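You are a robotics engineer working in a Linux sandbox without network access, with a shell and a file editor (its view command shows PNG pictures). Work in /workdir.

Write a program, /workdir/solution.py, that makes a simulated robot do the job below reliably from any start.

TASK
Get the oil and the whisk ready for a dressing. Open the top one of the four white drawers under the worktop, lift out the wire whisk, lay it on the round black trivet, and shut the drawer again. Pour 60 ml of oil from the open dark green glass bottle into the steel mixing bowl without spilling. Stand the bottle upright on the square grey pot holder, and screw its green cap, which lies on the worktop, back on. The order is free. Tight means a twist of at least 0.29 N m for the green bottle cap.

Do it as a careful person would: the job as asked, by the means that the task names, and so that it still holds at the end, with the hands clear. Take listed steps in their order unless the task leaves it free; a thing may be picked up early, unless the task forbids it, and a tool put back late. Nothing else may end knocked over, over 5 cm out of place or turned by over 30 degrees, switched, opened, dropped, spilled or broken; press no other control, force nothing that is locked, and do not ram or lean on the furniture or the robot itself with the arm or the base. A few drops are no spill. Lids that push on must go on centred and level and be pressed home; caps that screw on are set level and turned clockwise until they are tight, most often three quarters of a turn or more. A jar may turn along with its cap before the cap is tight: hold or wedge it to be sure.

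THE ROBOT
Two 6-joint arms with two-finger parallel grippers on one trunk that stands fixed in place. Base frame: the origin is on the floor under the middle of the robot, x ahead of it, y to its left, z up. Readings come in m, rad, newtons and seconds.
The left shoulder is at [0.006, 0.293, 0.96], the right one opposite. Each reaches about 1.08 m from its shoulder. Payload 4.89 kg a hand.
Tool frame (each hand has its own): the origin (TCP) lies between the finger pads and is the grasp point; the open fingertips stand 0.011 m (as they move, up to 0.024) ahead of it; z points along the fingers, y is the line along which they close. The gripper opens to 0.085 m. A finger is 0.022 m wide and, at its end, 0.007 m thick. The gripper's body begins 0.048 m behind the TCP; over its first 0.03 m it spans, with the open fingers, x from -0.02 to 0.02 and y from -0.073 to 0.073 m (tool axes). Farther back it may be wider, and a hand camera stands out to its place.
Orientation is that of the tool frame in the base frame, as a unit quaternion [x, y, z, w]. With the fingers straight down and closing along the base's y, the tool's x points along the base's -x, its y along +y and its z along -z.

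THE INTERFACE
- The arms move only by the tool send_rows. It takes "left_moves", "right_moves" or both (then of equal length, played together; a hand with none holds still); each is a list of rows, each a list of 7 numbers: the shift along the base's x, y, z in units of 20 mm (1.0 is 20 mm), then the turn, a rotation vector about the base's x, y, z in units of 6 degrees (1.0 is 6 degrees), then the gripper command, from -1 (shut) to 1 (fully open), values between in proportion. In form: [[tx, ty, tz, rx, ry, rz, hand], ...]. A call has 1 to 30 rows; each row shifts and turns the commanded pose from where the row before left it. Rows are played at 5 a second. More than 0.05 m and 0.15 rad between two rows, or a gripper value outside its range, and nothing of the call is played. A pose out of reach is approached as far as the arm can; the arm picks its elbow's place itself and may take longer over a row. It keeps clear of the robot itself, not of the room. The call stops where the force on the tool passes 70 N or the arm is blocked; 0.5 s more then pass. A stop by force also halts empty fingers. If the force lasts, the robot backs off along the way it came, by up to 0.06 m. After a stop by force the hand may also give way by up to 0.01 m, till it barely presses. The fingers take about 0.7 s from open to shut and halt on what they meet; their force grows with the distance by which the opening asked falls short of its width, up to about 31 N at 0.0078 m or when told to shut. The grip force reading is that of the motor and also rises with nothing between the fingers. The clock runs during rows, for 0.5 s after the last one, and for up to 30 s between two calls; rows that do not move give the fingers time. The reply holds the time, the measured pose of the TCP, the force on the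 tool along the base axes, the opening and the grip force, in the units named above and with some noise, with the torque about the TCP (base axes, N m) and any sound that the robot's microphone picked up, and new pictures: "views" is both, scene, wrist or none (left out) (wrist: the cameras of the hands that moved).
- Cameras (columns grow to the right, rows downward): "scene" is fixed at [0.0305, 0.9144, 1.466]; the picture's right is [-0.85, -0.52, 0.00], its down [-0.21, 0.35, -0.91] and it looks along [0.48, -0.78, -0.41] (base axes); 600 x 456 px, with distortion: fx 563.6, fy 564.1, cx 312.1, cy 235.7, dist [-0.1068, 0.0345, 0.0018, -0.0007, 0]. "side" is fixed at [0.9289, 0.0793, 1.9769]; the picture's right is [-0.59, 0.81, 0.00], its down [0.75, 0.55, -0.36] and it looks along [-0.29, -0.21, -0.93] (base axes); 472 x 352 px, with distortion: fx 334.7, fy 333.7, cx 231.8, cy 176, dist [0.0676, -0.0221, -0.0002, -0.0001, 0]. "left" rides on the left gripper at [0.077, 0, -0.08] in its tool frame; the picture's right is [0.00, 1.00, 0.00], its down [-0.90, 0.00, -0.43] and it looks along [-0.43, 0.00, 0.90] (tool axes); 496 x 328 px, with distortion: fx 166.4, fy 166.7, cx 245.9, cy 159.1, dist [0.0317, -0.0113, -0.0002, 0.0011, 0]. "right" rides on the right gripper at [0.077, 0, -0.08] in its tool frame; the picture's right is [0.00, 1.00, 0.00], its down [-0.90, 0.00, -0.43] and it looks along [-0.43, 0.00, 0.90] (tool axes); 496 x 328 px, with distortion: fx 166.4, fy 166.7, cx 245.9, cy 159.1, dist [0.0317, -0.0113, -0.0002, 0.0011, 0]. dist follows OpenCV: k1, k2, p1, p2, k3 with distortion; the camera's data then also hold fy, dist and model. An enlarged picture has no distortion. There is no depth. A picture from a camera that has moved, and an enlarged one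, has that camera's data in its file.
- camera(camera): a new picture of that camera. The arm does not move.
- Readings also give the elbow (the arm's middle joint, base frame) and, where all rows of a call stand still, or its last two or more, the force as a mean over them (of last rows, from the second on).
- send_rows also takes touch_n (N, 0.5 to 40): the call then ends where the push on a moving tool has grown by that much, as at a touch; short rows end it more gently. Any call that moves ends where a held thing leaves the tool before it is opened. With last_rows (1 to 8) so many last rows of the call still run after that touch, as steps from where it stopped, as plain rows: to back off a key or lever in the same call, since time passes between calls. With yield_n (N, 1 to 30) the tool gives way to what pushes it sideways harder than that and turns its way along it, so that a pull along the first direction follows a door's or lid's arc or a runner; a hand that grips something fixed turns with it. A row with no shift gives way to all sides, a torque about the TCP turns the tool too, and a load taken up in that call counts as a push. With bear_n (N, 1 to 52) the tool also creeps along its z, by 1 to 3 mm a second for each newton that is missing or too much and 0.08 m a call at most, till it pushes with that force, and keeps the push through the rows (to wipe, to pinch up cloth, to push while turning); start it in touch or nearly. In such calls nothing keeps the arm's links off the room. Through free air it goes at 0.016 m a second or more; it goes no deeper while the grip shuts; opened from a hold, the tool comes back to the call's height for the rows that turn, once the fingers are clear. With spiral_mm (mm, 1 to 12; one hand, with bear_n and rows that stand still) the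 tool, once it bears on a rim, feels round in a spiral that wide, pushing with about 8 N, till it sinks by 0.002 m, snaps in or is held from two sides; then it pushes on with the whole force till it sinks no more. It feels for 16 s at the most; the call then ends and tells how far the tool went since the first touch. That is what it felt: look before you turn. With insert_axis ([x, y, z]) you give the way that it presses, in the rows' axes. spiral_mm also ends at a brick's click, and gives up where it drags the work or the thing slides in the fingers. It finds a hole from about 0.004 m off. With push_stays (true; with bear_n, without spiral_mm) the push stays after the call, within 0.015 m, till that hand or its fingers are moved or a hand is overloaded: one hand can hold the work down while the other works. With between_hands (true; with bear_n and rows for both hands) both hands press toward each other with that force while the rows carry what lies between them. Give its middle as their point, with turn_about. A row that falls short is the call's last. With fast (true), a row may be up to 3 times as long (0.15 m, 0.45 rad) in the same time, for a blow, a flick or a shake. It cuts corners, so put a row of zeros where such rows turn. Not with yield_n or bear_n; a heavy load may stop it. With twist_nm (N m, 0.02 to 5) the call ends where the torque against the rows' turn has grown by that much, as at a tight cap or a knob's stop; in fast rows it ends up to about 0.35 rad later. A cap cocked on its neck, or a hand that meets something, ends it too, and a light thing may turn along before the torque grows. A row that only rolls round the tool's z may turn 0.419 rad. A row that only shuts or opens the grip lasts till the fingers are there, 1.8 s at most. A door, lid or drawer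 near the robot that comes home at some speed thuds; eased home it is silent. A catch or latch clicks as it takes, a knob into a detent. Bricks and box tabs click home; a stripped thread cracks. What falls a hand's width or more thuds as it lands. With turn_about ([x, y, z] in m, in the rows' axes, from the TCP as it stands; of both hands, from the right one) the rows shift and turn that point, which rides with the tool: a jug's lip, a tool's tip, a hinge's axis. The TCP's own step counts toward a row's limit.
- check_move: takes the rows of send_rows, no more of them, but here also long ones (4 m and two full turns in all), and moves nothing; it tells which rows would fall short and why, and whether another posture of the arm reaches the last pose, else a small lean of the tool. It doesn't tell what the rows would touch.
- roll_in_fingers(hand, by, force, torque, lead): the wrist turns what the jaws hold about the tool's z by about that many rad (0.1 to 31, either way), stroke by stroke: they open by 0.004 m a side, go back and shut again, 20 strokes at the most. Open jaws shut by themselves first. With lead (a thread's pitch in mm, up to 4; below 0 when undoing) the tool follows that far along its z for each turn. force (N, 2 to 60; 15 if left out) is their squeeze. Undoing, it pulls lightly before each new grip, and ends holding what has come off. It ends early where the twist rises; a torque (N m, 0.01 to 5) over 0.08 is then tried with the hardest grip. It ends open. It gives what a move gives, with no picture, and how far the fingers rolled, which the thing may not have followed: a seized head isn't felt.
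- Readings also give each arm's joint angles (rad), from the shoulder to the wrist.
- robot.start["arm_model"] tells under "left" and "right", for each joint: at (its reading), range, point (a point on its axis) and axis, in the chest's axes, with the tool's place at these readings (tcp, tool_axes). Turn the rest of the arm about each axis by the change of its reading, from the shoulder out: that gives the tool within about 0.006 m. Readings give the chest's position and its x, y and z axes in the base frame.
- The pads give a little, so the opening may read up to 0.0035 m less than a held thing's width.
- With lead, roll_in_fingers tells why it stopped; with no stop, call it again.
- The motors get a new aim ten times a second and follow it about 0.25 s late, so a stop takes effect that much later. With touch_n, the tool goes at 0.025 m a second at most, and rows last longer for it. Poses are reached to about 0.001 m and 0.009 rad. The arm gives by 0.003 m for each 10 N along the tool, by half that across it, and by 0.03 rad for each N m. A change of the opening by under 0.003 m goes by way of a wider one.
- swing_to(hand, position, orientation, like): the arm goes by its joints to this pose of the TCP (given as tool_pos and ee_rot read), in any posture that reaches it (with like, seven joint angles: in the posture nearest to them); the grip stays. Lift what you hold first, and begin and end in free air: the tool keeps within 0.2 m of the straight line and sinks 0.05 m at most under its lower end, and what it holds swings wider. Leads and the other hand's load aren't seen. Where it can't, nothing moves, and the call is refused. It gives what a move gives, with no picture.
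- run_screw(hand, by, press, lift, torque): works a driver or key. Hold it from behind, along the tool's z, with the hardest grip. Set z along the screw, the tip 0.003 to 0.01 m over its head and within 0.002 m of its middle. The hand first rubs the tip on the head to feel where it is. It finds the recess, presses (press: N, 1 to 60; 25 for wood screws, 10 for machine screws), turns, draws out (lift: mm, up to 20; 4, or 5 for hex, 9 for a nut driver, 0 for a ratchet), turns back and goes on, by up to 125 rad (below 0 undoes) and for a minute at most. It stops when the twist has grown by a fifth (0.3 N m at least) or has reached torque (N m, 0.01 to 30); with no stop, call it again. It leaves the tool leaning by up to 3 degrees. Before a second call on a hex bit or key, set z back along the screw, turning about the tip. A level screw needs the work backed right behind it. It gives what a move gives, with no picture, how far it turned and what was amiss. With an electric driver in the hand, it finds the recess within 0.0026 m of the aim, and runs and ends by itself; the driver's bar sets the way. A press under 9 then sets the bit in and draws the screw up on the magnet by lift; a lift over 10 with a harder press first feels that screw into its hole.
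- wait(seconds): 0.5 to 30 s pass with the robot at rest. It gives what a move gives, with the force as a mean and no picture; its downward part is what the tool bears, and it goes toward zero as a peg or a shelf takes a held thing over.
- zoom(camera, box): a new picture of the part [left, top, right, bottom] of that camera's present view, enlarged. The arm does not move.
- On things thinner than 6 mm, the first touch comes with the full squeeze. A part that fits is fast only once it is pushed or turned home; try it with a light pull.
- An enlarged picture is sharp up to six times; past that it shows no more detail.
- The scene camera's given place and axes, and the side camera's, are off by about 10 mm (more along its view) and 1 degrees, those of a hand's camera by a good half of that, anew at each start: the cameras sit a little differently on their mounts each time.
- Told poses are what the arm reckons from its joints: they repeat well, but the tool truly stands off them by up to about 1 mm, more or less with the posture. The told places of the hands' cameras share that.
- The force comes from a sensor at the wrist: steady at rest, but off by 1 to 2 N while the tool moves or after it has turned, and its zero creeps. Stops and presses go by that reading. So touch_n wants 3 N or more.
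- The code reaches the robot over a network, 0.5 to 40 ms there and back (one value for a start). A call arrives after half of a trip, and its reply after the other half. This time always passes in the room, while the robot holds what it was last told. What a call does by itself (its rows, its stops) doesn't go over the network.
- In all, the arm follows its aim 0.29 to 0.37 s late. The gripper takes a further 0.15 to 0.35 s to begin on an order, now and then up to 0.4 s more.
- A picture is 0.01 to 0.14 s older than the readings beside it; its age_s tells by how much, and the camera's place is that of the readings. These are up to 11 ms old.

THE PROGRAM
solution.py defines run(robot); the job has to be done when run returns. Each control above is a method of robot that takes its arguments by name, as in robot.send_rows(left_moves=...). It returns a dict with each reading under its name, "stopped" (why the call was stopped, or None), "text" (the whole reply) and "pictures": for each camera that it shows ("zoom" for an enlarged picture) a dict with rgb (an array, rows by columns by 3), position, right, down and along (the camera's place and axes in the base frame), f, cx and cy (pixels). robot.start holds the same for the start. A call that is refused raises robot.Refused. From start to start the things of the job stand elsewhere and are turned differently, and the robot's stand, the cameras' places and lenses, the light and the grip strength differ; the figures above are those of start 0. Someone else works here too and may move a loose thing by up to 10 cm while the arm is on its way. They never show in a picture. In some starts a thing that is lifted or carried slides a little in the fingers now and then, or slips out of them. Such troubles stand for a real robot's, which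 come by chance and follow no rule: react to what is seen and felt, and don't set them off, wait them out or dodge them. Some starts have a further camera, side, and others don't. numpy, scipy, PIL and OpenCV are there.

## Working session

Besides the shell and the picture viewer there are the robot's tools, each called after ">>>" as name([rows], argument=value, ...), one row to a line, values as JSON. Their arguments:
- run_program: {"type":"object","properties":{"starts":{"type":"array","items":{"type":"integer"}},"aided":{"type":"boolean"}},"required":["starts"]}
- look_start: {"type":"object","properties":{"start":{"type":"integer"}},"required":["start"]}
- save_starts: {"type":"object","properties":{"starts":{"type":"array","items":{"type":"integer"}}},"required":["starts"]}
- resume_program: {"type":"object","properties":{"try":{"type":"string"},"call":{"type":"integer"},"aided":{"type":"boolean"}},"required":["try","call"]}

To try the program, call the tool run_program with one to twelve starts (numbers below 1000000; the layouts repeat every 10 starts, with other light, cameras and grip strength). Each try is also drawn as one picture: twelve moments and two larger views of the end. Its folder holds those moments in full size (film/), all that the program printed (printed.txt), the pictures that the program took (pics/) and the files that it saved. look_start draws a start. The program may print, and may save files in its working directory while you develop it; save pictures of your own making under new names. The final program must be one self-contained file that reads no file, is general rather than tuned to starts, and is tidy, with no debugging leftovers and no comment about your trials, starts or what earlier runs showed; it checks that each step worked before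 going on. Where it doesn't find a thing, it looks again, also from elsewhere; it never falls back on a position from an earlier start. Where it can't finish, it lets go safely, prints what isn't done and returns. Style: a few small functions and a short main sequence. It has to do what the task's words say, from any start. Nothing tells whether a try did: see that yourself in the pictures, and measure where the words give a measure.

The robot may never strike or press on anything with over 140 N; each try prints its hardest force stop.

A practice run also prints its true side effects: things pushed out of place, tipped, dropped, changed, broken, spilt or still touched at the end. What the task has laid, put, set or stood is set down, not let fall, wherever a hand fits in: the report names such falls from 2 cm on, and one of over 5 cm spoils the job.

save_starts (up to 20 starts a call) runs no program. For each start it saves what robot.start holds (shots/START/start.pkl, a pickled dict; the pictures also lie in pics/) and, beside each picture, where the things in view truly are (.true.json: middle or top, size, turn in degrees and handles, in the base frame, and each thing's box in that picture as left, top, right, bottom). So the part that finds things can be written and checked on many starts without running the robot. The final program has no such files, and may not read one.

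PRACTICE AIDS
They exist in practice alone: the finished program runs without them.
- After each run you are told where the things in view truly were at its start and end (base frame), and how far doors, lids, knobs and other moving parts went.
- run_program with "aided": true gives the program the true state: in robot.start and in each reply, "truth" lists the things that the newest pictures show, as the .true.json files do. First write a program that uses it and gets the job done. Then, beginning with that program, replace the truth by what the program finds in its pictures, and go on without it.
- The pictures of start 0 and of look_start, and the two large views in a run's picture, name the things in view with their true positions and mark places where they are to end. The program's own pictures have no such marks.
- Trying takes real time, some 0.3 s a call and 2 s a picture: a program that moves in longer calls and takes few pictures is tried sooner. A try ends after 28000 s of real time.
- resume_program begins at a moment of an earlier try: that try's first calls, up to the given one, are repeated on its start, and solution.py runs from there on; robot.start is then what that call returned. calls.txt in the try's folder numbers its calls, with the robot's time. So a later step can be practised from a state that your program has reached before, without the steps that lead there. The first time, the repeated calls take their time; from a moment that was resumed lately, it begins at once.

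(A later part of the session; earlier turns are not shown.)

```bash
cd /workdir/dev && ls && wc -l kin.py motion.py view.py fit.py mount.py counter.py things.py arm.py cell.py survey.py drawer.py oil.py cap.py main0.py dbg.py && cat mk && cat kin.py motion.py
```

```text
arm.py
bottle0.py
cap.py
cell.py
counter.py
d1.py
d2.py
d3.py
dbg.py
drawer.py
drawer0.py
e2.py
e3.py
e4.py
e6.py
fit.py
kin.py
lg
lib.py
main0.py
mk
mock.py
mock2.py
mocks
motion.py
mount.py
oil.py
old
parts.txt
plans
stubs.py
survey.py
t.py
t2.py
things.py
view.py
   92 kin.py
   93 motion.py
   72 view.py
   87 fit.py
   21 mount.py
   41 counter.py
   97 things.py
  189 arm.py
  107 cell.py
   42 survey.py
  172 drawer.py
  160 oil.py
  108 cap.py
   14 main0.py
   30 dbg.py
 1325 total
#!/bin/bash
cd /workdir/dev; cat $(for p in $(cat parts.txt) dbg ${@:-main0}; do echo $p.py; done) > ../solution.py
from functools import partial
from itertools import islice, product

import cv2
import numpy as np
from numpy.linalg import inv, norm
from scipy import ndimage
from scipy.spatial.distance import cdist
from scipy.spatial.transform import Rotation

UP = np.array([0.0, 0.0, 1.0])
SHOULDER = np.array([0.06, -0.42, 0.96])
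UPPER, FORE, SIDE, WRIST, TOOL = 0.425, 0.392, 0.134, 0.100, 0.242
Q_MIN = np.array([-2.9, -1.6, 0.2, 0.45, 0.25, -3.0])
Q_MAX = np.array([2.9, 1.9, 2.6, 4.0, 2.47, 3.0])


def unit(v):
    return np.asarray(v, float) / norm(v, axis=-1, keepdims=True)


def heading(angle):
    return np.array([np.cos(angle), np.sin(angle), 0.0])


def turn(axis, angle):
    return Rotation.from_rotvec(np.asarray(axis, float) * angle).as_matrix()


def pose(position, rotation=np.eye(3)):
    T = np.eye(4)
    T[:3, :3], T[:3, 3] = rotation, position
    return T


def yaw_of(T):
    return np.arctan2(T[1, 0], T[0, 0])


def tool_pose(position, azimuth, pitch):
    """The fingers point along the azimuth, pitched below the level, and close level; the camera is underneath."""
    z = heading(azimuth) * np.cos(pitch) - UP * np.sin(pitch)
    y = heading(azimuth + np.pi / 2)
    return pose(position, np.column_stack([np.cross(y, z), y, z]))


def mirrored(hand, T):
    M = np.diag([1.0, -1.0 if hand == "left" else 1.0, 1.0, 1.0])
    return M @ T @ M


def leeway(q):
    """How far postures are from a joint's end and from folding the hand into the upper arm."""
    return np.minimum(np.minimum(q - Q_MIN, Q_MAX - q).min(1), 1.1 - q[:, 2] + q[:, 3])


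def ik(hand, poses):
    T = mirrored(hand, np.asarray(poses).reshape(-1, 4, 4))
    x, z = T[:, :3, 0], T[:, :3, 2]
    W = T[:, :3, 3] - TOOL * z - SHOULDER
    with np.errstate(invalid="ignore"):
        q1 = np.arctan2(W[:, 1], W[:, 0]) - np.arcsin(SIDE / np.hypot(W[:, 0], W[:, 1]))
        out = np.column_stack([np.cos(q1), np.sin(q1), 0 * q1])
        q5 = np.arccos(np.sum(z * np.cross(UP, out), 1))
        bend = np.arctan2(-np.sum(z * out, 1), -z[:, 2])
        w = np.cos(bend)[:, None] * out - np.sin(bend)[:, None] * UP
        q6 = np.arctan2(np.sum(x * np.cross(w, z), 1), -np.sum(x * w, 1))
        r, h = np.sum((W - WRIST * w) * out, 1), (W - WRIST * w)[:, 2]
        q3 = np.arccos((r * r + h * h - UPPER ** 2 - FORE ** 2) / (2 * UPPER * FORE))
        q2 = np.arctan2(r, h) - np.arctan2(FORE * np.sin(q3), UPPER + FORE * np.cos(q3))
    q = np.column_stack([q1, q2, q3, q2 + q3 - bend, q5, q6])
    q[~(leeway(q) >= 0)] = np.nan
    return q


def fk(hand, q):
    """Tool poses, and the points along the arm from the shoulder to the wrist."""
    q1, q2, q3, q4, q5, q6 = np.atleast_2d(q).T[:, :, None]
    out = np.hstack([np.cos(q1), np.sin(q1), 0 * q1])
    side = np.cross(UP, out)
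    leaning = lambda a: np.sin(a) * out + np.cos(a) * UP
    elbow = SHOULDER + UPPER * leaning(q2)
    wrist = elbow + FORE * leaning(q2 + q3)
    w = leaning(q2 + q3 - q4 + np.pi / 2)
    z = side * np.cos(q5) - leaning(q2 + q3 - q4) * np.sin(q5)
    x = np.cross(w, z) * np.sin(q6) - w * np.cos(q6)
    knuckle = wrist + SIDE * side + WRIST * w
    T = np.tile(np.eye(4), (len(out), 1, 1))
    T[:, :3] = np.stack([x, np.cross(z, x), z, knuckle + TOOL * z], 2)
    links = np.stack([SHOULDER + 0.14 * side, elbow + 0.14 * side, elbow, wrist, wrist - 0.02 * side, wrist + SIDE * side,
                      wrist + SIDE * side - 0.02 * w, knuckle, knuckle - 0.02 * z, knuckle + 0.14 * z], 1)
    return mirrored(hand, T), links * [1, -1 if hand == "left" else 1, 1]


class Trouble(Exception):
    """A step cannot be finished."""


def moved(T, shift):
    return pose(T[:3, 3] + shift, T[:3, :3])


def turned(T, point, axis, angle):
    R = turn(axis, angle)
    return pose(point + R @ (T[:3, 3] - point), R @ T[:3, :3])


def backed(T, distance):
    return moved(T, -distance * T[:3, 2])


def line(*poses, step=0.01):
    """Poses along straight legs through the given ones."""
    path = [poses[0]]
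    for A, B in zip(poses, poses[1:]):
        shift, spin = difference(A, B)
        n = int(max(norm(shift) / step, norm(spin) / (3 * step))) + 1
        path += [pose(A[:3, 3] + k / n * shift, turn(spin, k / n) @ A[:3, :3]) for k in range(1, n + 1)]


def difference(A, B):
    return B[:3, 3] - A[:3, 3], Rotation.from_matrix(B[:3, :3] @ A[:3, :3].T).as_rotvec()


def block(frame, low, high, radius=0.0):
    """An obstacle: a box in a frame, its upright edges rounded off."""
    low, high = np.array(low, float), np.array(high, float)
    return frame @ pose((low + high) / 2), (high - low) / 2 - [radius, radius, 0], radius


def column(foot, radius, height):
    return block(pose(foot), [-radius, -radius, 0], [radius, radius, height], radius)


def distance_to(obstacle, points):
    frame, half, radius = obstacle
    d = np.abs((points - frame[:3, 3]) @ frame[:3, :3]) - half
    level = norm(np.maximum(d[..., :2], 0), axis=-1) + np.minimum(d[..., :2].max(-1), 0) - radius
    return np.hypot(np.maximum(level, 0), np.maximum(d[..., 2], 0)) + np.minimum(np.maximum(level, d[..., 2]), 0)


OPEN = 0.085
NO_LOAD = np.zeros((0, 4))
CAMERA = np.array([0.077, 0.0, -0.08])
LINKS = [(0, 1, 8, 0.06), (1, 2, 3, 0.062), (2, 3, 9, 0.045), (4, 5, 4, 0.048), (6, 7, 3, 0.048), (8, 9, 5, 0.045)]


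def hand_balls(opening):
    """Balls (x, y, z, radius) that cover the camera, the palm and the fingers."""
    half, ahead = opening / 2, 0.013 * (1 - (opening / OPEN) ** 2)
    finger = [(0.036 + 0.35 * half, -0.065, 0.024), (0.016 + 0.9 * half, ahead - 0.036, 0.018), (half + 0.005, ahead - 0.014, 0.011), (half + 0.003, ahead + 0.002, 0.009)]
    return np.array([[0.085, 0, -0.092, 0.026], [0, 0, -0.08, 0.034]] + [[0, side * y, z, r] for side in (-1, 1) for y, z, r in finger])


def paced(path, speed):
    """Poses along a path, one for each row, that gather speed and lose it gently."""
    steps = np.array([np.concatenate(difference(A, B)) for A, B in zip(path, path[1:])])
    along = np.concatenate([[0], np.cumsum(np.maximum(norm(steps[:, :3], axis=1), norm(steps[:, 3:], axis=1) / 3) + 1e-9)])
    count = int(along[-1] / (0.2 * speed)) + 2
    pace = np.minimum(np.minimum(np.arange(1, count + 1), np.arange(count, 0, -1)), 2)
    stops = [path[0]]
    for s in np.interp(np.cumsum(pace) / pace.sum() * along[-1], along, np.arange(len(path))):
        k = min(int(s), len(steps) - 1)
        stops.append(pose(path[k][:3, 3] + (s - k) * steps[k, :3], turn(steps[k, 3:], s - k) @ path[k][:3, :3]))
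    return stops


def joint_path(hand, start, end, rng, spread):
    """Tool poses from one posture to another, by a random detour."""
    vias = np.linspace(start, end, 4)[1:3] + spread ** 0.5 * (rng.normal(size=6) + 0.5 * rng.normal(size=(2, 6))) * [0.6, 0.5, 0.5, 0.5, 0.3, 0]
    corners = np.vstack([start, np.clip(vias, Q_MIN + 0.01, Q_MAX - 0.01), end])
    return fk(hand, np.vstack([np.linspace(a, b, int(np.abs(b - a).max() / 0.04) + 2) for a, b in zip(corners, corners[1:])]))[0]


def upright_path(hand, start, goal, rng, spread):
    """Tool poses round the shoulder to the goal, by a random detour, turning about the vertical only."""
    base = mirrored(hand, pose(SHOULDER))[:3, 3]
    a, b = (np.array([np.hypot(x, y), np.arctan2(y, x), z]) for x, y, z in (start[:3, 3] - base, goal[:3, 3] - base))
    spin = Rotation.from_matrix(turn(UP, a[1] - b[1]) @ goal[:3, :3] @ start[:3, :3].T).as_rotvec()
    if norm(spin) > 1.5 and rng.random() < spread:
        spin -= 2 * np.pi * unit(spin)
    bulge = spread ** 0.5 * np.array([0.2 * rng.normal(), 0.2 * rng.normal(), 0.3 * rng.random()])
    stops = ((s, *(a + s * (b - a) + np.sin(np.pi * s) * bulge)) for s in np.linspace(0, 1, 40))
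    return np.array([pose(base + r * heading(angle) + z * UP, turn(UP, angle - a[1]) @ turn(spin, s) @ start[:3, :3]) for s, r, angle, z in stops])
```

```bash
cd /workdir/dev && cat view.py fit.py mount.py counter.py
```

```text
MOUNT = pose(CAMERA, turn([0, -1, 0], np.radians(25.5)) @ turn(UP, np.pi / 2))


class View:
    """A hand camera's picture with its model; the mount is the camera's pose in the tool frame."""

    def __init__(self, picture, mount=MOUNT):
        self.rgb = np.array(picture["rgb"], np.float32)
        axes = Rotation.from_matrix(np.column_stack([picture[k] for k in ("right", "down", "along")])).as_matrix()
        self.frame = pose(picture["position"], axes) @ inv(MOUNT) @ mount
        self.focal = np.array([picture["f"], picture.get("fy", picture["f"])])
        self.middle = np.array([picture["cx"], picture["cy"]]) - 0.5
        self.dist = np.array(picture.get("dist", np.zeros(5)), float)

    @property
    def eye(self):
        return self.frame[:3, 3]

    @property
    def light(self):
        return np.log(self.rgb.mean(2) + 10)

    def pixels(self, points):
        local = (np.asarray(points) - self.eye) @ self.frame[:3, :3]
        x, y = np.moveaxis(local[..., :2] / np.maximum(local[..., 2:], 1e-3), -1, 0)
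        k1, k2, p1, p2, k3 = self.dist
        r2 = np.minimum(x * x + y * y, 3.5)
        gain = 1 + r2 * (k1 + r2 * (k2 + r2 * k3)) + np.clip(2 * (p1 * y + p2 * x), -0.1, 0.1)
        return np.stack([x * gain + p2 * r2, y * gain + p1 * r2], -1) * self.focal + self.middle

    def shows(self, points):
        return np.isfinite(self.sample(points, self.rgb[..., 0]))

    def blank(self, centres, radii, depth):
        """Take these balls, as far as they are nearer than the depth, out of the picture."""
        rows, columns = np.mgrid[1.5:self.rgb.shape[0]:4, 1.5:self.rgb.shape[1]:4]
        hidden = behind(self.eye, self.eye + depth * self.rays(np.dstack([columns, rows])), centres, radii)
        self.rgb[cv2.resize(np.uint8(hidden.reshape(rows.shape)), self.rgb.shape[1::-1]) > 0] = np.nan

    def rays(self, pixels):
        flat = ((np.asarray(pixels, float) - self.middle) / self.focal).reshape(-1, 1, 2)
        flat = cv2.undistortPoints(flat, np.eye(3), self.dist)[:, 0]
        return unit(np.column_stack([flat, np.ones(len(flat))])) @ self.frame[:3, :3].T

    def sample(self, points, image=None):
        """The picture's values at points in the room; NaN outside it."""
        at = self.pixels(points)
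        image = self.rgb if image is None else image
        planes = [ndimage.map_coordinates(p, [at[..., 1], at[..., 0]], order=1, cval=np.nan) for p in np.moveaxis(np.atleast_3d(image), 2, 0)]
        return np.stack(planes, -1) if image.ndim == 3 else planes[0]


def grid(origin, first, second, step):
    """Points on a plane: each of the two directions comes as (vector, from, to)."""
    a, b = (np.arange(low, high + 1e-9, step)[:, None] * np.asarray(vector, float) for vector, low, high in (first, second))
    return np.asarray(origin) + a[:, None] + b[None]


def blur(image, sigma):
    return cv2.GaussianBlur(np.asarray(image, np.float32), (0, 0), sigma)


def placed(T, points):
    return np.asarray(points) @ T[:3, :3].T + T[:3, 3]


def behind(eye, points, centres, radii):
    """Which of the points the balls hide from the eye."""
    along = np.clip(unit(points - eye) @ (centres - eye).T, 0, norm(points - eye, axis=1)[:, None])
    return np.any(np.sum((centres - eye) ** 2, 1) - along ** 2 < radii ** 2, 1)


def outline(view, parts):
    """Points along the silhouette of convex parts, as weights of their corners, with its normals in the picture.

    A part of two corners is a single edge, with the outside on its left.
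    """
    flat = view.pixels(np.vstack(parts))
    ends = np.cumsum([len(part) for part in parts])
    weights, normals, owners, hulls = [], [], [], []
    for k, end in enumerate(ends):
        first = end - len(parts[k])
        hull = first + cv2.convexHull(flat[first:end].astype(np.float32), returnPoints=False)[:, 0]
        a, b = (hull, np.roll(hull, -1)) if end - first > 2 else np.array([[first], [first + 1]])
        along = np.concatenate([[0], np.cumsum(norm(flat[b] - flat[a], axis=1))])
        count = int(np.clip(along[-1] / 2, 4, 300))
        share, side = np.modf(np.interp((np.arange(count) + 0.3) / count * along[-1], along, np.arange(len(along))))
        side, out = side.astype(int), unit((flat[b] - flat[a] + 1e-9) @ [[0, -1], [1, 0]])
        weights.append((1 - share)[:, None] * np.eye(ends[-1])[a[side]] + share[:, None] * np.eye(ends[-1])[b[side]])
        normals.append(out[side])
        owners += [k] * count
        hulls.append((out, np.sum(out * flat[a], 1)))
    weights, normals = np.vstack(weights), np.vstack(normals)
    free = np.ones(len(weights), bool)
    for k, (out, offsets) in enumerate(hulls):
        if len(out) > 2:
            free &= (np.array(owners) == k) | ((weights @ flat @ out.T - offsets).max(1) > 1)
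    return weights[free], normals[free]


def edges_across(view, pixels, normals, reach):
    """How far along each normal the clearest edge lies, and how clear it is."""
    steps = np.arange(-reach - 2, reach + 2.1, 0.25)
    at = (pixels[:, None] + steps[:, None] * normals[:, None]).astype(np.float32)
    profiles = cv2.remap(view.rgb, at, None, cv2.INTER_LINEAR, borderValue=[np.nan] * 3)
    inside = np.isfinite(profiles).all((1, 2))
    profiles = np.nan_to_num(profiles) * inside[:, None, None]
    slopes = ndimage.gaussian_filter(profiles / np.sqrt(profiles.mean(1, keepdims=True) + 10), (1.2, 3, 0), order=(0, 1, 0), mode="nearest")
    slopes = 4 * norm(slopes, axis=2)
    peaks = (slopes >= np.roll(slopes, 1, 1)) & (slopes >= np.roll(slopes, -1, 1)) & (np.abs(steps) <= reach)
    best = (slopes * peaks * np.exp(-0.5 * (steps / (reach + 2)) ** 2)).argmax(1)
    before, peak, after = (slopes[np.arange(len(best)), best + k] * (best > 0) for k in (-1, 0, 1))
    return steps[best] + 0.125 * (after - before) / (2 * peak - before - after + 1e-9), np.clip(peak / 0.6 - 0.3, 0, 1)


def traced(view, shape, values, doubt):
    """The visible silhouette: its pixels, its normals and how the pixels shift with each value."""
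    parts = shape(values)
    weights, normals = outline(view, parts)
    seen = view.shows(weights @ np.vstack(parts))
    pixels, *others = (view.pixels(weights[seen] @ np.vstack(shape(values + 0.01 * step))) for step in [0, *np.diag(doubt)])
    return pixels, normals[seen], 100 * np.stack(others - pixels, -1)


def search(views, marks, shape, values, doubt):
    """The values, within about twice the doubt, for which the marks fall off most across the silhouette, and by how much."""
    rng = np.random.default_rng(0)
    for spread in (2, 0.7, 0.2):
        tries, falls = rng.uniform(-spread, spread, (1200, len(values))), [np.zeros((1200, 1))]
        for view, mark in zip(views, marks):
            pixels, normals, shifts = traced(view, shape, np.array(values), doubt)
            if len(pixels):
                width = 1 + 0.05 * spread * norm(shifts) / len(pixels) ** 0.5
                slopes = np.dstack(np.gradient(blur(np.nan_to_num(mark), width))[::-1])
                slopes = cv2.remap(slopes, (pixels + np.moveaxis(shifts @ tries.T, 2, 0)).astype(np.float32), None, cv2.INTER_LINEAR)
                falls.append(np.tanh(-5 * width * np.einsum("tni,ni->tn", slopes, normals)))
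        scores = np.hstack(falls).mean(1)
        values = values + doubt * tries[scores.argmax()]
    return values, scores.max()


def fit(views, shape, start, doubt):
    """The values for which the shape's silhouette lies on the pictures' edges, and the share of it that does."""
    start, doubt = np.array(start, float), np.array(doubt, float)
    values = start
    for reach in (3, 3, 2, 2):
        traces = [traced(view, shape, values, doubt) for view in views]
        slopes = np.vstack([np.einsum("ni,nij->nj", normals, shifts) for _, normals, shifts in traces])
        if len(slopes) < 12:
            return values, 0.0
        offsets, clarity = np.hstack([edges_across(view, *trace[:2], reach) for view, trace in zip(views, traces) if len(trace[0])])
        step = np.zeros(len(values))
        for scale in (reach / 2, reach / 4, reach / 4):
            trust = clarity / (scale + (offsets - slopes @ step) ** 2 / scale) ** 2
            step = np.linalg.solve(slopes.T * trust @ slopes + np.eye(len(step)), slopes.T @ (trust * offsets) - (values - start) / doubt)
        values = values + doubt * step
    return values, np.mean(clarity * (np.abs(offsets - slopes @ step) < 1.2))


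GRIPPER_EDGES = np.reshape([[10.1, 43.53, 8.23, 10.32, 48.54, 8.03], [-5, 43, 10.83, 5, 43, 10.83],
                            [-11.29, 42.98, -24, -11.43, 43.05, 3], [6.99, 56.28, -12.02, 6.94, 56.35, -22.02],
                            [7.13, 61.5, -31.9, 7.11, 65.52, -33.33], [11.95, 73.93, -45.15, 11.82, 72.4, -58.38],
                            [10.08, 10.31, -49.1, 10.06, 14.81, -49.1]], (-1, 2, 3)) / 1000


def find_mount(whole, halves):
    """Where the camera truly sits on the hand, from the outline of the open gripper, and how well that fits."""
    mount = lambda x: MOUNT @ pose(x[:3], turn(x[3:], 1))

    def gripper(x):
        seems = whole.frame @ inv(mount(x))
        return [placed(seems, edge[::side] * [1, side, 1]) for side in (-1, 1) for edge in GRIPPER_EDGES]

    shifted = lambda shift: gripper([*shift, 0, 0, 0])
    shift, _ = max((search([whole], [-whole.light], shifted, [0, 0, z], [0.007, 0.007, 0.003]) for z in np.linspace(-0.016, 0.016, 5)), key=lambda f: f[1])
    x, _ = search(halves, [-half.light for half in halves], gripper, [*shift, 0, 0, 0], [0.0004] * 3 + [0.005] * 3)
    x, share = fit(halves, gripper, x, [0.004] * 3 + [0.02] * 3)
    return mount(x), share


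WORKTOP, HANDLE = 0.87, 0.762


def standing(x, y, yaw=0.0, z=WORKTOP):
    return pose([x, y, z], turn(UP, yaw))


def ring(radius, z, square=0.0, count=32):
    """A level circle, or a square of that half side more with the circle for its corners."""
    angles = (np.arange(count) + 0.5) * 2 * np.pi / count
    around = np.column_stack([np.cos(angles), np.sin(angles), 0 * angles])
    return radius * around + square * np.sign(around) + z * UP


def worktop_grid(F):
    return placed(F, grid(WORKTOP * UP, ([1, 0, 0], 0.02, 0.7), ([0, 1, 0], -0.25, 1.0), 0.01))


def front_shape(x):
    """The worktop's edge and the joint beside the drawers."""
    faces = [product([0.0135], [-0.25, 0.7], [0.834, 0.8675]), product([0.03], [0.244, 0.251], [0.3, 0.8])]
    return [placed(standing(*x, z=0), list(face)) for face in faces]


def find_front(view):
    """The frame of the cupboards' front, under the middle of the drawers' handles, and how clearly it shows."""
    light = view.light
    depths, lengths, azimuths = np.arange(0.25, 1.1, 0.006), np.arange(-1.2, 1.2, 0.01), np.radians(np.arange(-90, 91, 1.5))
    scores = []
    for azimuth in azimuths:
        edge = depths[:, None, None] * heading(azimuth) + lengths[::3, None] * heading(azimuth + np.pi / 2) + 0.83 * UP
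        under, below, over = (view.sample(edge + z * UP, light) for z in (-0.025, -0.14, 0.02))
        scores.append(np.nansum(np.clip(np.minimum(under, below) - over, -0.1, 0.8), 1) * (depths > view.eye @ heading(azimuth) + 0.1))
    i, j = np.unravel_index(np.argmax(scores), np.shape(scores))
    feet = (depths[j] - 0.012) * heading(azimuths[i]) + lengths[:, None] * heading(azimuths[i] + np.pi / 2)
    strips = np.array([view.sample(feet[:, None] + (HANDLE - 0.135 * k + np.linspace(-0.04, 0.04, 21))[:, None] * UP, light) for k in range(4)])
    barred = np.nan_to_num(np.clip(strips.std(2), 0, 0.1), nan=0.03).mean(0)
    foot = feet[np.convolve(barred, np.repeat([-1, 1, 1, -1], 10)[1:], "same").argmax()]
    return np.array([*foot[:2], azimuths[i]]), np.max(scores) * 0.03 / 0.8
```

```bash
cd /workdir/dev && cat things.py arm.py
```

```text
def tints(view, F):
    """Lightness, redness and blueness, each against those of the bare blue worktop."""
    logs = np.log(blur(view.rgb, 0.7) + 8) @ np.array([[1, 1, 1], [3, -3, 0], [0, -3, 3]]).T / 3
    worktop = np.ma.masked_invalid(view.sample(worktop_grid(F), logs).reshape(-1, 3))
    bluer = (worktop[:, 2] >= np.ma.median(worktop[:, 2])).filled(False)
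    return logs - np.median(worktop.data[bluer], 0) if bluer.any() else logs * np.nan


def solid(*rings):
    return np.vstack([ring(*r) for r in rings])


def disc(width):
    return cv2.getStructuringElement(cv2.MORPH_ELLIPSE, [int(width / 2) * 2 + 1] * 2)


class Thing:
    """A kind of thing on the worktop: its convex parts, its tint, and how far off its edge that tint is sure."""

    def __init__(self, name, parts, tint, spread, margin, square=False, vague=1e-4):
        self.name, self.parts, self.tint, self.spread, self.margin = name, parts, tint, spread, margin
        self.corners, self.yaws, self.vague = np.vstack(parts), np.radians(range(0, 90, 15)) if square else [0.0], vague

    def columns(self, place):
        return [column(place[:3, 3], norm(part[:, :2], axis=1).max(), part[:, 2].max()) for part in self.parts]

    def marks(self, view, F, feet):
        """How much each pixel has the thing's tint, with gaps a finger wide filled in."""
        marks = np.exp(-0.5 * np.sum(((tints(view, F) - self.tint) / self.spread) ** 2, 2))
        return cv2.morphologyEx(np.nan_to_num(marks), cv2.MORPH_CLOSE, disc(0.018 * view.focal[0] / norm(feet.mean((0, 1)) - view.eye))) + 0 * marks

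    def likeness(self, views, marks, feet):
        """For a grid of places, by how much the marks would fall off across its silhouette."""
        falls = []
        for view, mark in zip(views, marks):
            weights, normals = outline(view, [feet.mean((0, 1)) + part for part in self.parts])
            some = np.linspace(0, len(weights) - 1, 60).astype(int)
            edge, out = feet[..., None, :] + weights[some] @ self.corners, self.margin * normals[some] @ view.frame[:3, :2].T
            falls.append(view.sample(edge - out, mark) - view.sample(edge + out, mark))
        falls = np.concatenate(falls, 2)
        return np.nansum(falls, 2) / np.maximum(np.isfinite(falls).sum(2), 0.7 * falls.shape[2])

    def guesses(self, views, F):
        """The three likeliest places on the whole worktop."""
        feet = worktop_grid(F)
        scores = self.likeness(views, [self.marks(view, F, feet) for view in views], feet)
        peaks = (scores == ndimage.maximum_filter(scores, 17)) & (scores > max(0.1, 0.45 * scores.max()))
        return [pose(foot) for foot in feet[peaks][np.argsort(-scores[peaks])[:3]]]

    def find(self, views, F, feet):
        """How well it shows near one of a grid of places, and its pose there."""
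        marks = [self.marks(view, F, feet) for view in views]
        scores = self.likeness(views, marks, feet) * np.all(placed(inv(F), feet)[..., :2] > [0.02, -0.25], 2)
        x, y, z = feet.reshape(-1, 3)[scores.argmax()]
        shape = lambda values: [placed(standing(*values[:3], z=z), values[3] * part) for part in self.parts]
        starts = [search(views, marks, shape, [x, y, yaw, 1], [0.01, 0.01, 0.07, self.vague]) for yaw in self.yaws]
        values, share = fit(views, shape, max(starts, key=lambda start: start[1])[0], [0.004, 0.004, 0.1, self.vague])
        log(self.name, len(views), round(scores.max(), 2), round(share, 2), values, round(max(s[1] for s in starts), 2))
        return scores.max() * share, standing(*values[:2], values[2] * (len(self.yaws) > 1), z)


BOTTLE_HEIGHT, HOLDER_HEIGHT, TRIVET_HEIGHT = 0.292, 0.0105, 0.018
BODY = solid((0.015, 0.002, 0.0192), (0.015, 0.2007, 0.0192), (0.0254, 0.2085, 0.0072), (0.0157, 0.229))
BOTTLE = Thing("bottle", [BODY, solid((0.0138, 0.229), (0.0135, 0.2918))], (-0.75, -0.04, -0.44), (0.35, 0.1, 0.17), 0.009, square=True)
CAP = Thing("cap", [solid((0.0163, 0), (0.0163, 0.0217))], (0, -0.22, -0.4), (0.5, 0.12, 0.18), 0.007)
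BOWL = Thing("bowl", [solid((0.11, 0.1035), (0.11, 0.105))], (0.6, 0.07, -0.25), (0.4, 0.08, 0.12), 0.01)
HOLDER = Thing("pot holder", [solid((0.026, 0.006, 0.051), (0.026, 0.01, 0.051))], (0.8, 0.05, -0.23), (0.28, 0.07, 0.13), 0.015, square=True, vague=0.02)
TRIVET = Thing("trivet", [solid((0.0896, 0.012), (0.0896, 0.018))], (-0.08, 0.065, -0.2), (0.3, 0.05, 0.09), 0.01, vague=0.01)

WHISK_PROFILE = np.array([[-0.135, 0.01], [-0.02, 0.01], [-0.018, 0.006], [0.06, 0.023], [0.098, 0.028], [0.125, 0.022], [0.143, 0.008]])


def whisk_axis(x):
    """Points along the whisk as it lies on a level; its own x runs from its middle towards the wires."""
    return np.multiply.outer(x, [1, 0, 0.07]) + 0.0195 * UP


def find_whisk(view, floor, contrast):
    """The whisk's pose on a floor, given as a fine grid, against which it is lighter or darker by the contrast; or None."""
    step = norm(floor[1, 0] - floor[0, 0])
    marks = view.sample(floor + 0.02 * UP, blur(view.light, 0.6)) / contrast
    seen = np.isfinite(marks)
    marks = marks[tuple(ndimage.distance_transform_edt(~seen, return_distances=False, return_indices=True))]
    for operation, size in ((cv2.MORPH_TOPHAT, 0.034), (cv2.MORPH_CLOSE, 0.014), (cv2.MORPH_OPEN, 0.014)):
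        marks = cv2.morphologyEx(marks, operation, disc(size / step))
    marks = np.where(seen, np.clip(marks - 0.3, 0, 1) - 0.3, 0)
    offsets, found = grid(np.zeros(3), *[(unit(floor[k] - floor[0, 0]), -0.17, 0.17) for k in ((1, 0), (0, 1))], step), []
    for yaw in np.radians(range(0, 360, 2)):
        inside = np.abs(offsets @ heading(yaw + np.pi / 2)) < np.interp(offsets @ heading(yaw), *WHISK_PROFILE.T, left=-1, right=-1)
        around = (cv2.distanceTransform(np.uint8(~inside), cv2.DIST_L2, 3) < 0.016 / step) & ~inside
        scores = cv2.filter2D(marks, -1, inside / inside.sum() - around / around.sum(), borderType=cv2.BORDER_CONSTANT)
        found.append((scores.max(), pose(floor.reshape(-1, 3)[scores.argmax()], turn(UP, yaw))))
    score, W = max(found, key=lambda f: f[0])
    log("whisk", score, max(s for s, V in found if V[:3, 0] @ W[:3, 0] < 0.8), W[:3, 3], np.degrees(yaw_of(W)))
    return W if score > 0.45 else None


class Arm:
    def __init__(self, cell, hand):
        self.cell, self.hand, self.mount = cell, hand, MOUNT
        self.opening, self.way_out = OPEN, []
        self.held, self.load, self.origin = None, NO_LOAD, []

    def read(self, name):
        return np.array(self.cell.state[f"{self.hand}_{name}"])

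    @property
    def joints(self):
        return np.delete(self.read("joint angles"), 2)

    @property
    def pose(self):
        return pose(self.read("tool_pos"), fk(self.hand, self.joints)[0][0, :3, :3])

    @property
    def other(self):
        return next(arm for arm in self.cell.arms if arm is not self)

    def balls(self, q, load=None, opening=None):
        """Centres, for each posture, and radii of balls that cover the arm, the hand and its load."""
        T, links = fk(self.hand, q)
        tool = np.vstack([hand_balls(max(self.opening, self.read("width")) if opening is None else opening), self.load if load is None else load])
        centres = [np.linspace(links[:, a], links[:, b], n, axis=1) for a, b, n, _ in LINKS]
        centres.append(T[:, None, :3, 3] + np.einsum("nij,kj->nki", T[:, :3, :3], tool[:, :3]))
        return np.concatenate(centres, 1), np.concatenate([[r] * n for _, _, n, r in LINKS] + [tool[:, 3]])

    def swept(self, q=None):
        centres, radii = self.balls(self.joints if q is None else q)
        return centres.reshape(-1, 3), np.tile(radii, len(centres))

    def clearances(self, q, ignore=(), other=None, **shape):
        """For each posture the gap to the room and to the other arm, as it stands or in the given postures."""
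        centres, radii = self.balls(q, **shape)
        theirs, sizes = self.other.swept(other)
        gaps = [distance_to(o, centres) for name, blocks in self.cell.obstacles.items() if name not in ignore for o in blocks]
        gaps.append((cdist(centres.reshape(-1, 3), theirs) - sizes - 0.01).min(1).reshape(len(centres), -1))
        return np.min(gaps - radii, (0, 2))

    def eases(self, poses, **options):
        """How comfortably the arm takes each pose, in metres to spare; below zero where it can't."""
        q = ik(self.hand, poses)
        return np.nan_to_num(np.minimum(self.clearances(q, **options), 0.005 + 0.1 * leeway(q)), nan=-1.0)

    def ease(self, poses, **options):
        """The same for passing through them all."""
        q = ik(self.hand, poses)
        return self.eases(poses, **options).min() if np.abs(np.diff(q, axis=0, prepend=q[:1])).max() < 1.2 else -1.0

    def row(self, shift=(0, 0, 0), spin=(0, 0, 0)):
        return [*(np.array(shift) / 0.02).tolist(), *(np.degrees(spin) / 6).tolist(), float(2 * self.opening / OPEN - 1)]

    def play(self, rows, **options):
        """Send the rows; tell whether the touch or twist that was asked for ended them."""
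        for k in range(0, len(rows), 30):
            reply = self.cell.call("send_rows", **{self.hand + "_moves": rows[k:k + 30]}, **options)
            felt = "as was asked" in (reply["stopped"] or "")
            if self.held and self.read("width") < 0.003:
                lost, self.held, self.load = self.held, None, NO_LOAD
                raise Trouble(f"the {lost} slipped out of the {self.hand} hand")
            if reply["stopped"] and not felt or "out of reach" in reply["text"]:
                raise Trouble(f"the {self.hand} arm fell short: {reply['stopped'] or 'out of reach'}")
            if felt:
                return True
        return False

    def follow(self, path, speed, **options):
        stops = paced(path, speed)
        return self.play([self.row(*difference(A, B)) for A, B in zip(stops, stops[1:])], **options)

    def move(self, *poses, speed=0.1, **options):
        return self.follow(line(self.pose, *poses), speed, **options)

    def grip(self, opening):
        self.opening = opening
        self.play([self.row()])
        return float(self.read("width"))

    def route(self, goal, upright=False):
        """A path of poses to the goal that keeps off the room and the other arm, or None."""
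        start, end = self.joints, ik(self.hand, goal)[0]
        if np.isnan(end).any():
            return None
        first, last = self.clearances(np.array([start, end])) - 0.002
        rng = np.random.default_rng(0)
        for spread in np.linspace(0, 1, 400) if last > -0.01 else ():
            path = upright_path(self.hand, self.pose, goal, rng, spread) if upright else joint_path(self.hand, start, end, rng, spread)
            q = ik(self.hand, path[1:])
            if np.abs(np.diff(q, axis=0, prepend=[start])).max() < 0.5:
                needed = np.minimum(first + 0.03 * np.abs(q - start).max(1), last + 0.03 * np.abs(q - end).max(1))
                if np.all(self.clearances(q) >= np.minimum(needed, 0.04 - 0.025 * spread)):
                    return [self.pose, *path[1:]]
        return None

    def go(self, *goals, upright=False):
        """Go to the first of the poses to which there is a clear way."""
        for goal in goals[:6]:
            path = self.route(goal, upright)
            if path is not None:
                return self.follow(path, 0.12 if self.held else 0.24)
        raise Trouble(f"the {self.hand} arm finds no clear way")

    def lookouts(self):
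        """Poses, up and back, from which the camera overlooks the worktop."""
        at = mirrored(self.hand, pose([0.42, -0.3, 1.36]))[:3, 3]
        x, y, z = placed(self.cell.front, [0.2, 0.22, WORKTOP]) - at
        poses = [tool_pose(at, share * np.arctan2(y, x), np.arctan2(-z, np.hypot(x, y)) + 0.6 - 0.5 * share) for share in (1, 0.8, 0.5, 0)]
        return [T for T in poses if np.isfinite(ik(self.hand, T)).all()]

    @property
    def resting(self):
        return ik(self.hand, self.lookouts()[0])

    def park(self):
        self.go(*self.lookouts())
        if self.opening < OPEN:
            self.grip(OPEN)

    def viewpoints(self, points, distances, elevations, azimuths=range(-180, 180, 10), other=None):
        """Poses, the best first, from which the points show beside the fingers; the first distances and elevations are preferred."""
        target, goals, costs = np.mean(points, 0), [], []
        for (i, distance), (j, elevation), azimuth in product(enumerate(distances), enumerate(np.radians(elevations)), np.radians(azimuths)):
            T, sight = tool_pose([0, 0, 0], azimuth, elevation + 0.14), tool_pose([0, 0, 0], azimuth, elevation)[:3, 2]
            hidden = behind(target - distance * sight, points, *self.other.swept(other)).mean()
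            for roll in np.radians([0, -40, 40, -80, 80]):
                goals.append(turned(moved(T, target - distance * sight - T[:3, :3] @ CAMERA), target, sight, roll))
                costs.append(0.6 * (i + j) + 10 * hidden if hidden < 0.5 else np.nan)
        q = ik(self.hand, goals)
        costs = costs + norm((q - self.joints) * [1, 1, 0.7, 0.5, 0.5, 0.4], axis=1)
        order = np.argsort(costs)[:np.isfinite(costs).sum()]
        return list(islice((goals[k] for k in order if self.clearances(q[k], other=other) > 0.03), 6))

    def picture(self, box=None):
        reply = self.cell.call("camera", camera=self.hand) if box is None else self.cell.call("zoom", camera=self.hand, box=[int(b) for b in box])
        return View(reply["pictures"][self.hand if box is None else "zoom"], self.mount)

    def lens(self):
        """The camera's model as it stands now, without a new picture."""
        view = View(self.cell.robot.start["pictures"][self.hand])
        view.frame = self.pose @ self.mount
        return view

    def screens(self):
        """Centres and radii of balls round what stands in the camera's way."""
        own, (centres, radii) = np.vstack([hand_balls(self.read("width"))[1:], self.load]), self.other.swept()
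        return np.vstack([placed(self.pose, own[:, :3]), centres]), np.concatenate([own[:, 3], radii])

    def sees(self, points):
        lens = self.lens()
        return np.mean(lens.shows(points) & ~behind(lens.eye, points, *self.screens())) > 0.4

    def look(self, points, blanked=True):
        """A picture enlarged on the points, with the arms blanked out."""
        lens = self.lens()
        size = np.array(lens.rgb.shape[1::-1])
        pixels = np.clip(lens.pixels(points).reshape(-1, 2), 0, size)
        half = size * max(np.max(np.ptp(pixels, axis=0) / size) / 2, 1 / 12)
        middle = np.clip((pixels.max(0) + pixels.min(0)) / 2, half, size - half)
        view = self.picture([*middle - half, *middle + half] if half[0] < 0.45 * size[0] else None)
        if blanked:
            view.blank(*self.screens(), norm(points - view.eye, axis=-1).mean())
        return view

    def seize(self, name, way_in, widths, lift=(), load=NO_LOAD):
        """Feel the way in, shut the fingers on a thing, check its width and lift it."""
        self.way_out, self.spread = [inv(way_in[-1]) @ T for T in way_in[-2::-1]], self.opening
        if self.move(*way_in, speed=0.025, touch_n=10) or not widths[0] < self.grip(0) < widths[1]:
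            raise Trouble(f"the {self.hand} hand missed the {name}")
        self.held, self.load, self.origin = name, load, [way_in[-1], *lift]
        self.cell.obstacles.pop(name, None)
        if len(lift):
            self.move(*lift, speed=0.07)

    def set_down(self, goal):
        """Lower what is held till it is borne, a little before or after the goal."""
        self.move(moved(goal, 0.02 * UP), speed=0.06)
        if not self.move(moved(goal, -0.012 * UP), speed=0.012, touch_n=5):
            raise Trouble(f"nothing bears the {self.held}")

    def let_go(self):
        """Open the fingers and draw back the way they came in."""
        way_out, self.way_out, self.held, self.load = self.way_out, [], None, NO_LOAD
        if way_out:
            self.grip(self.spread)
            self.move(*[self.pose @ T for T in way_out])
```

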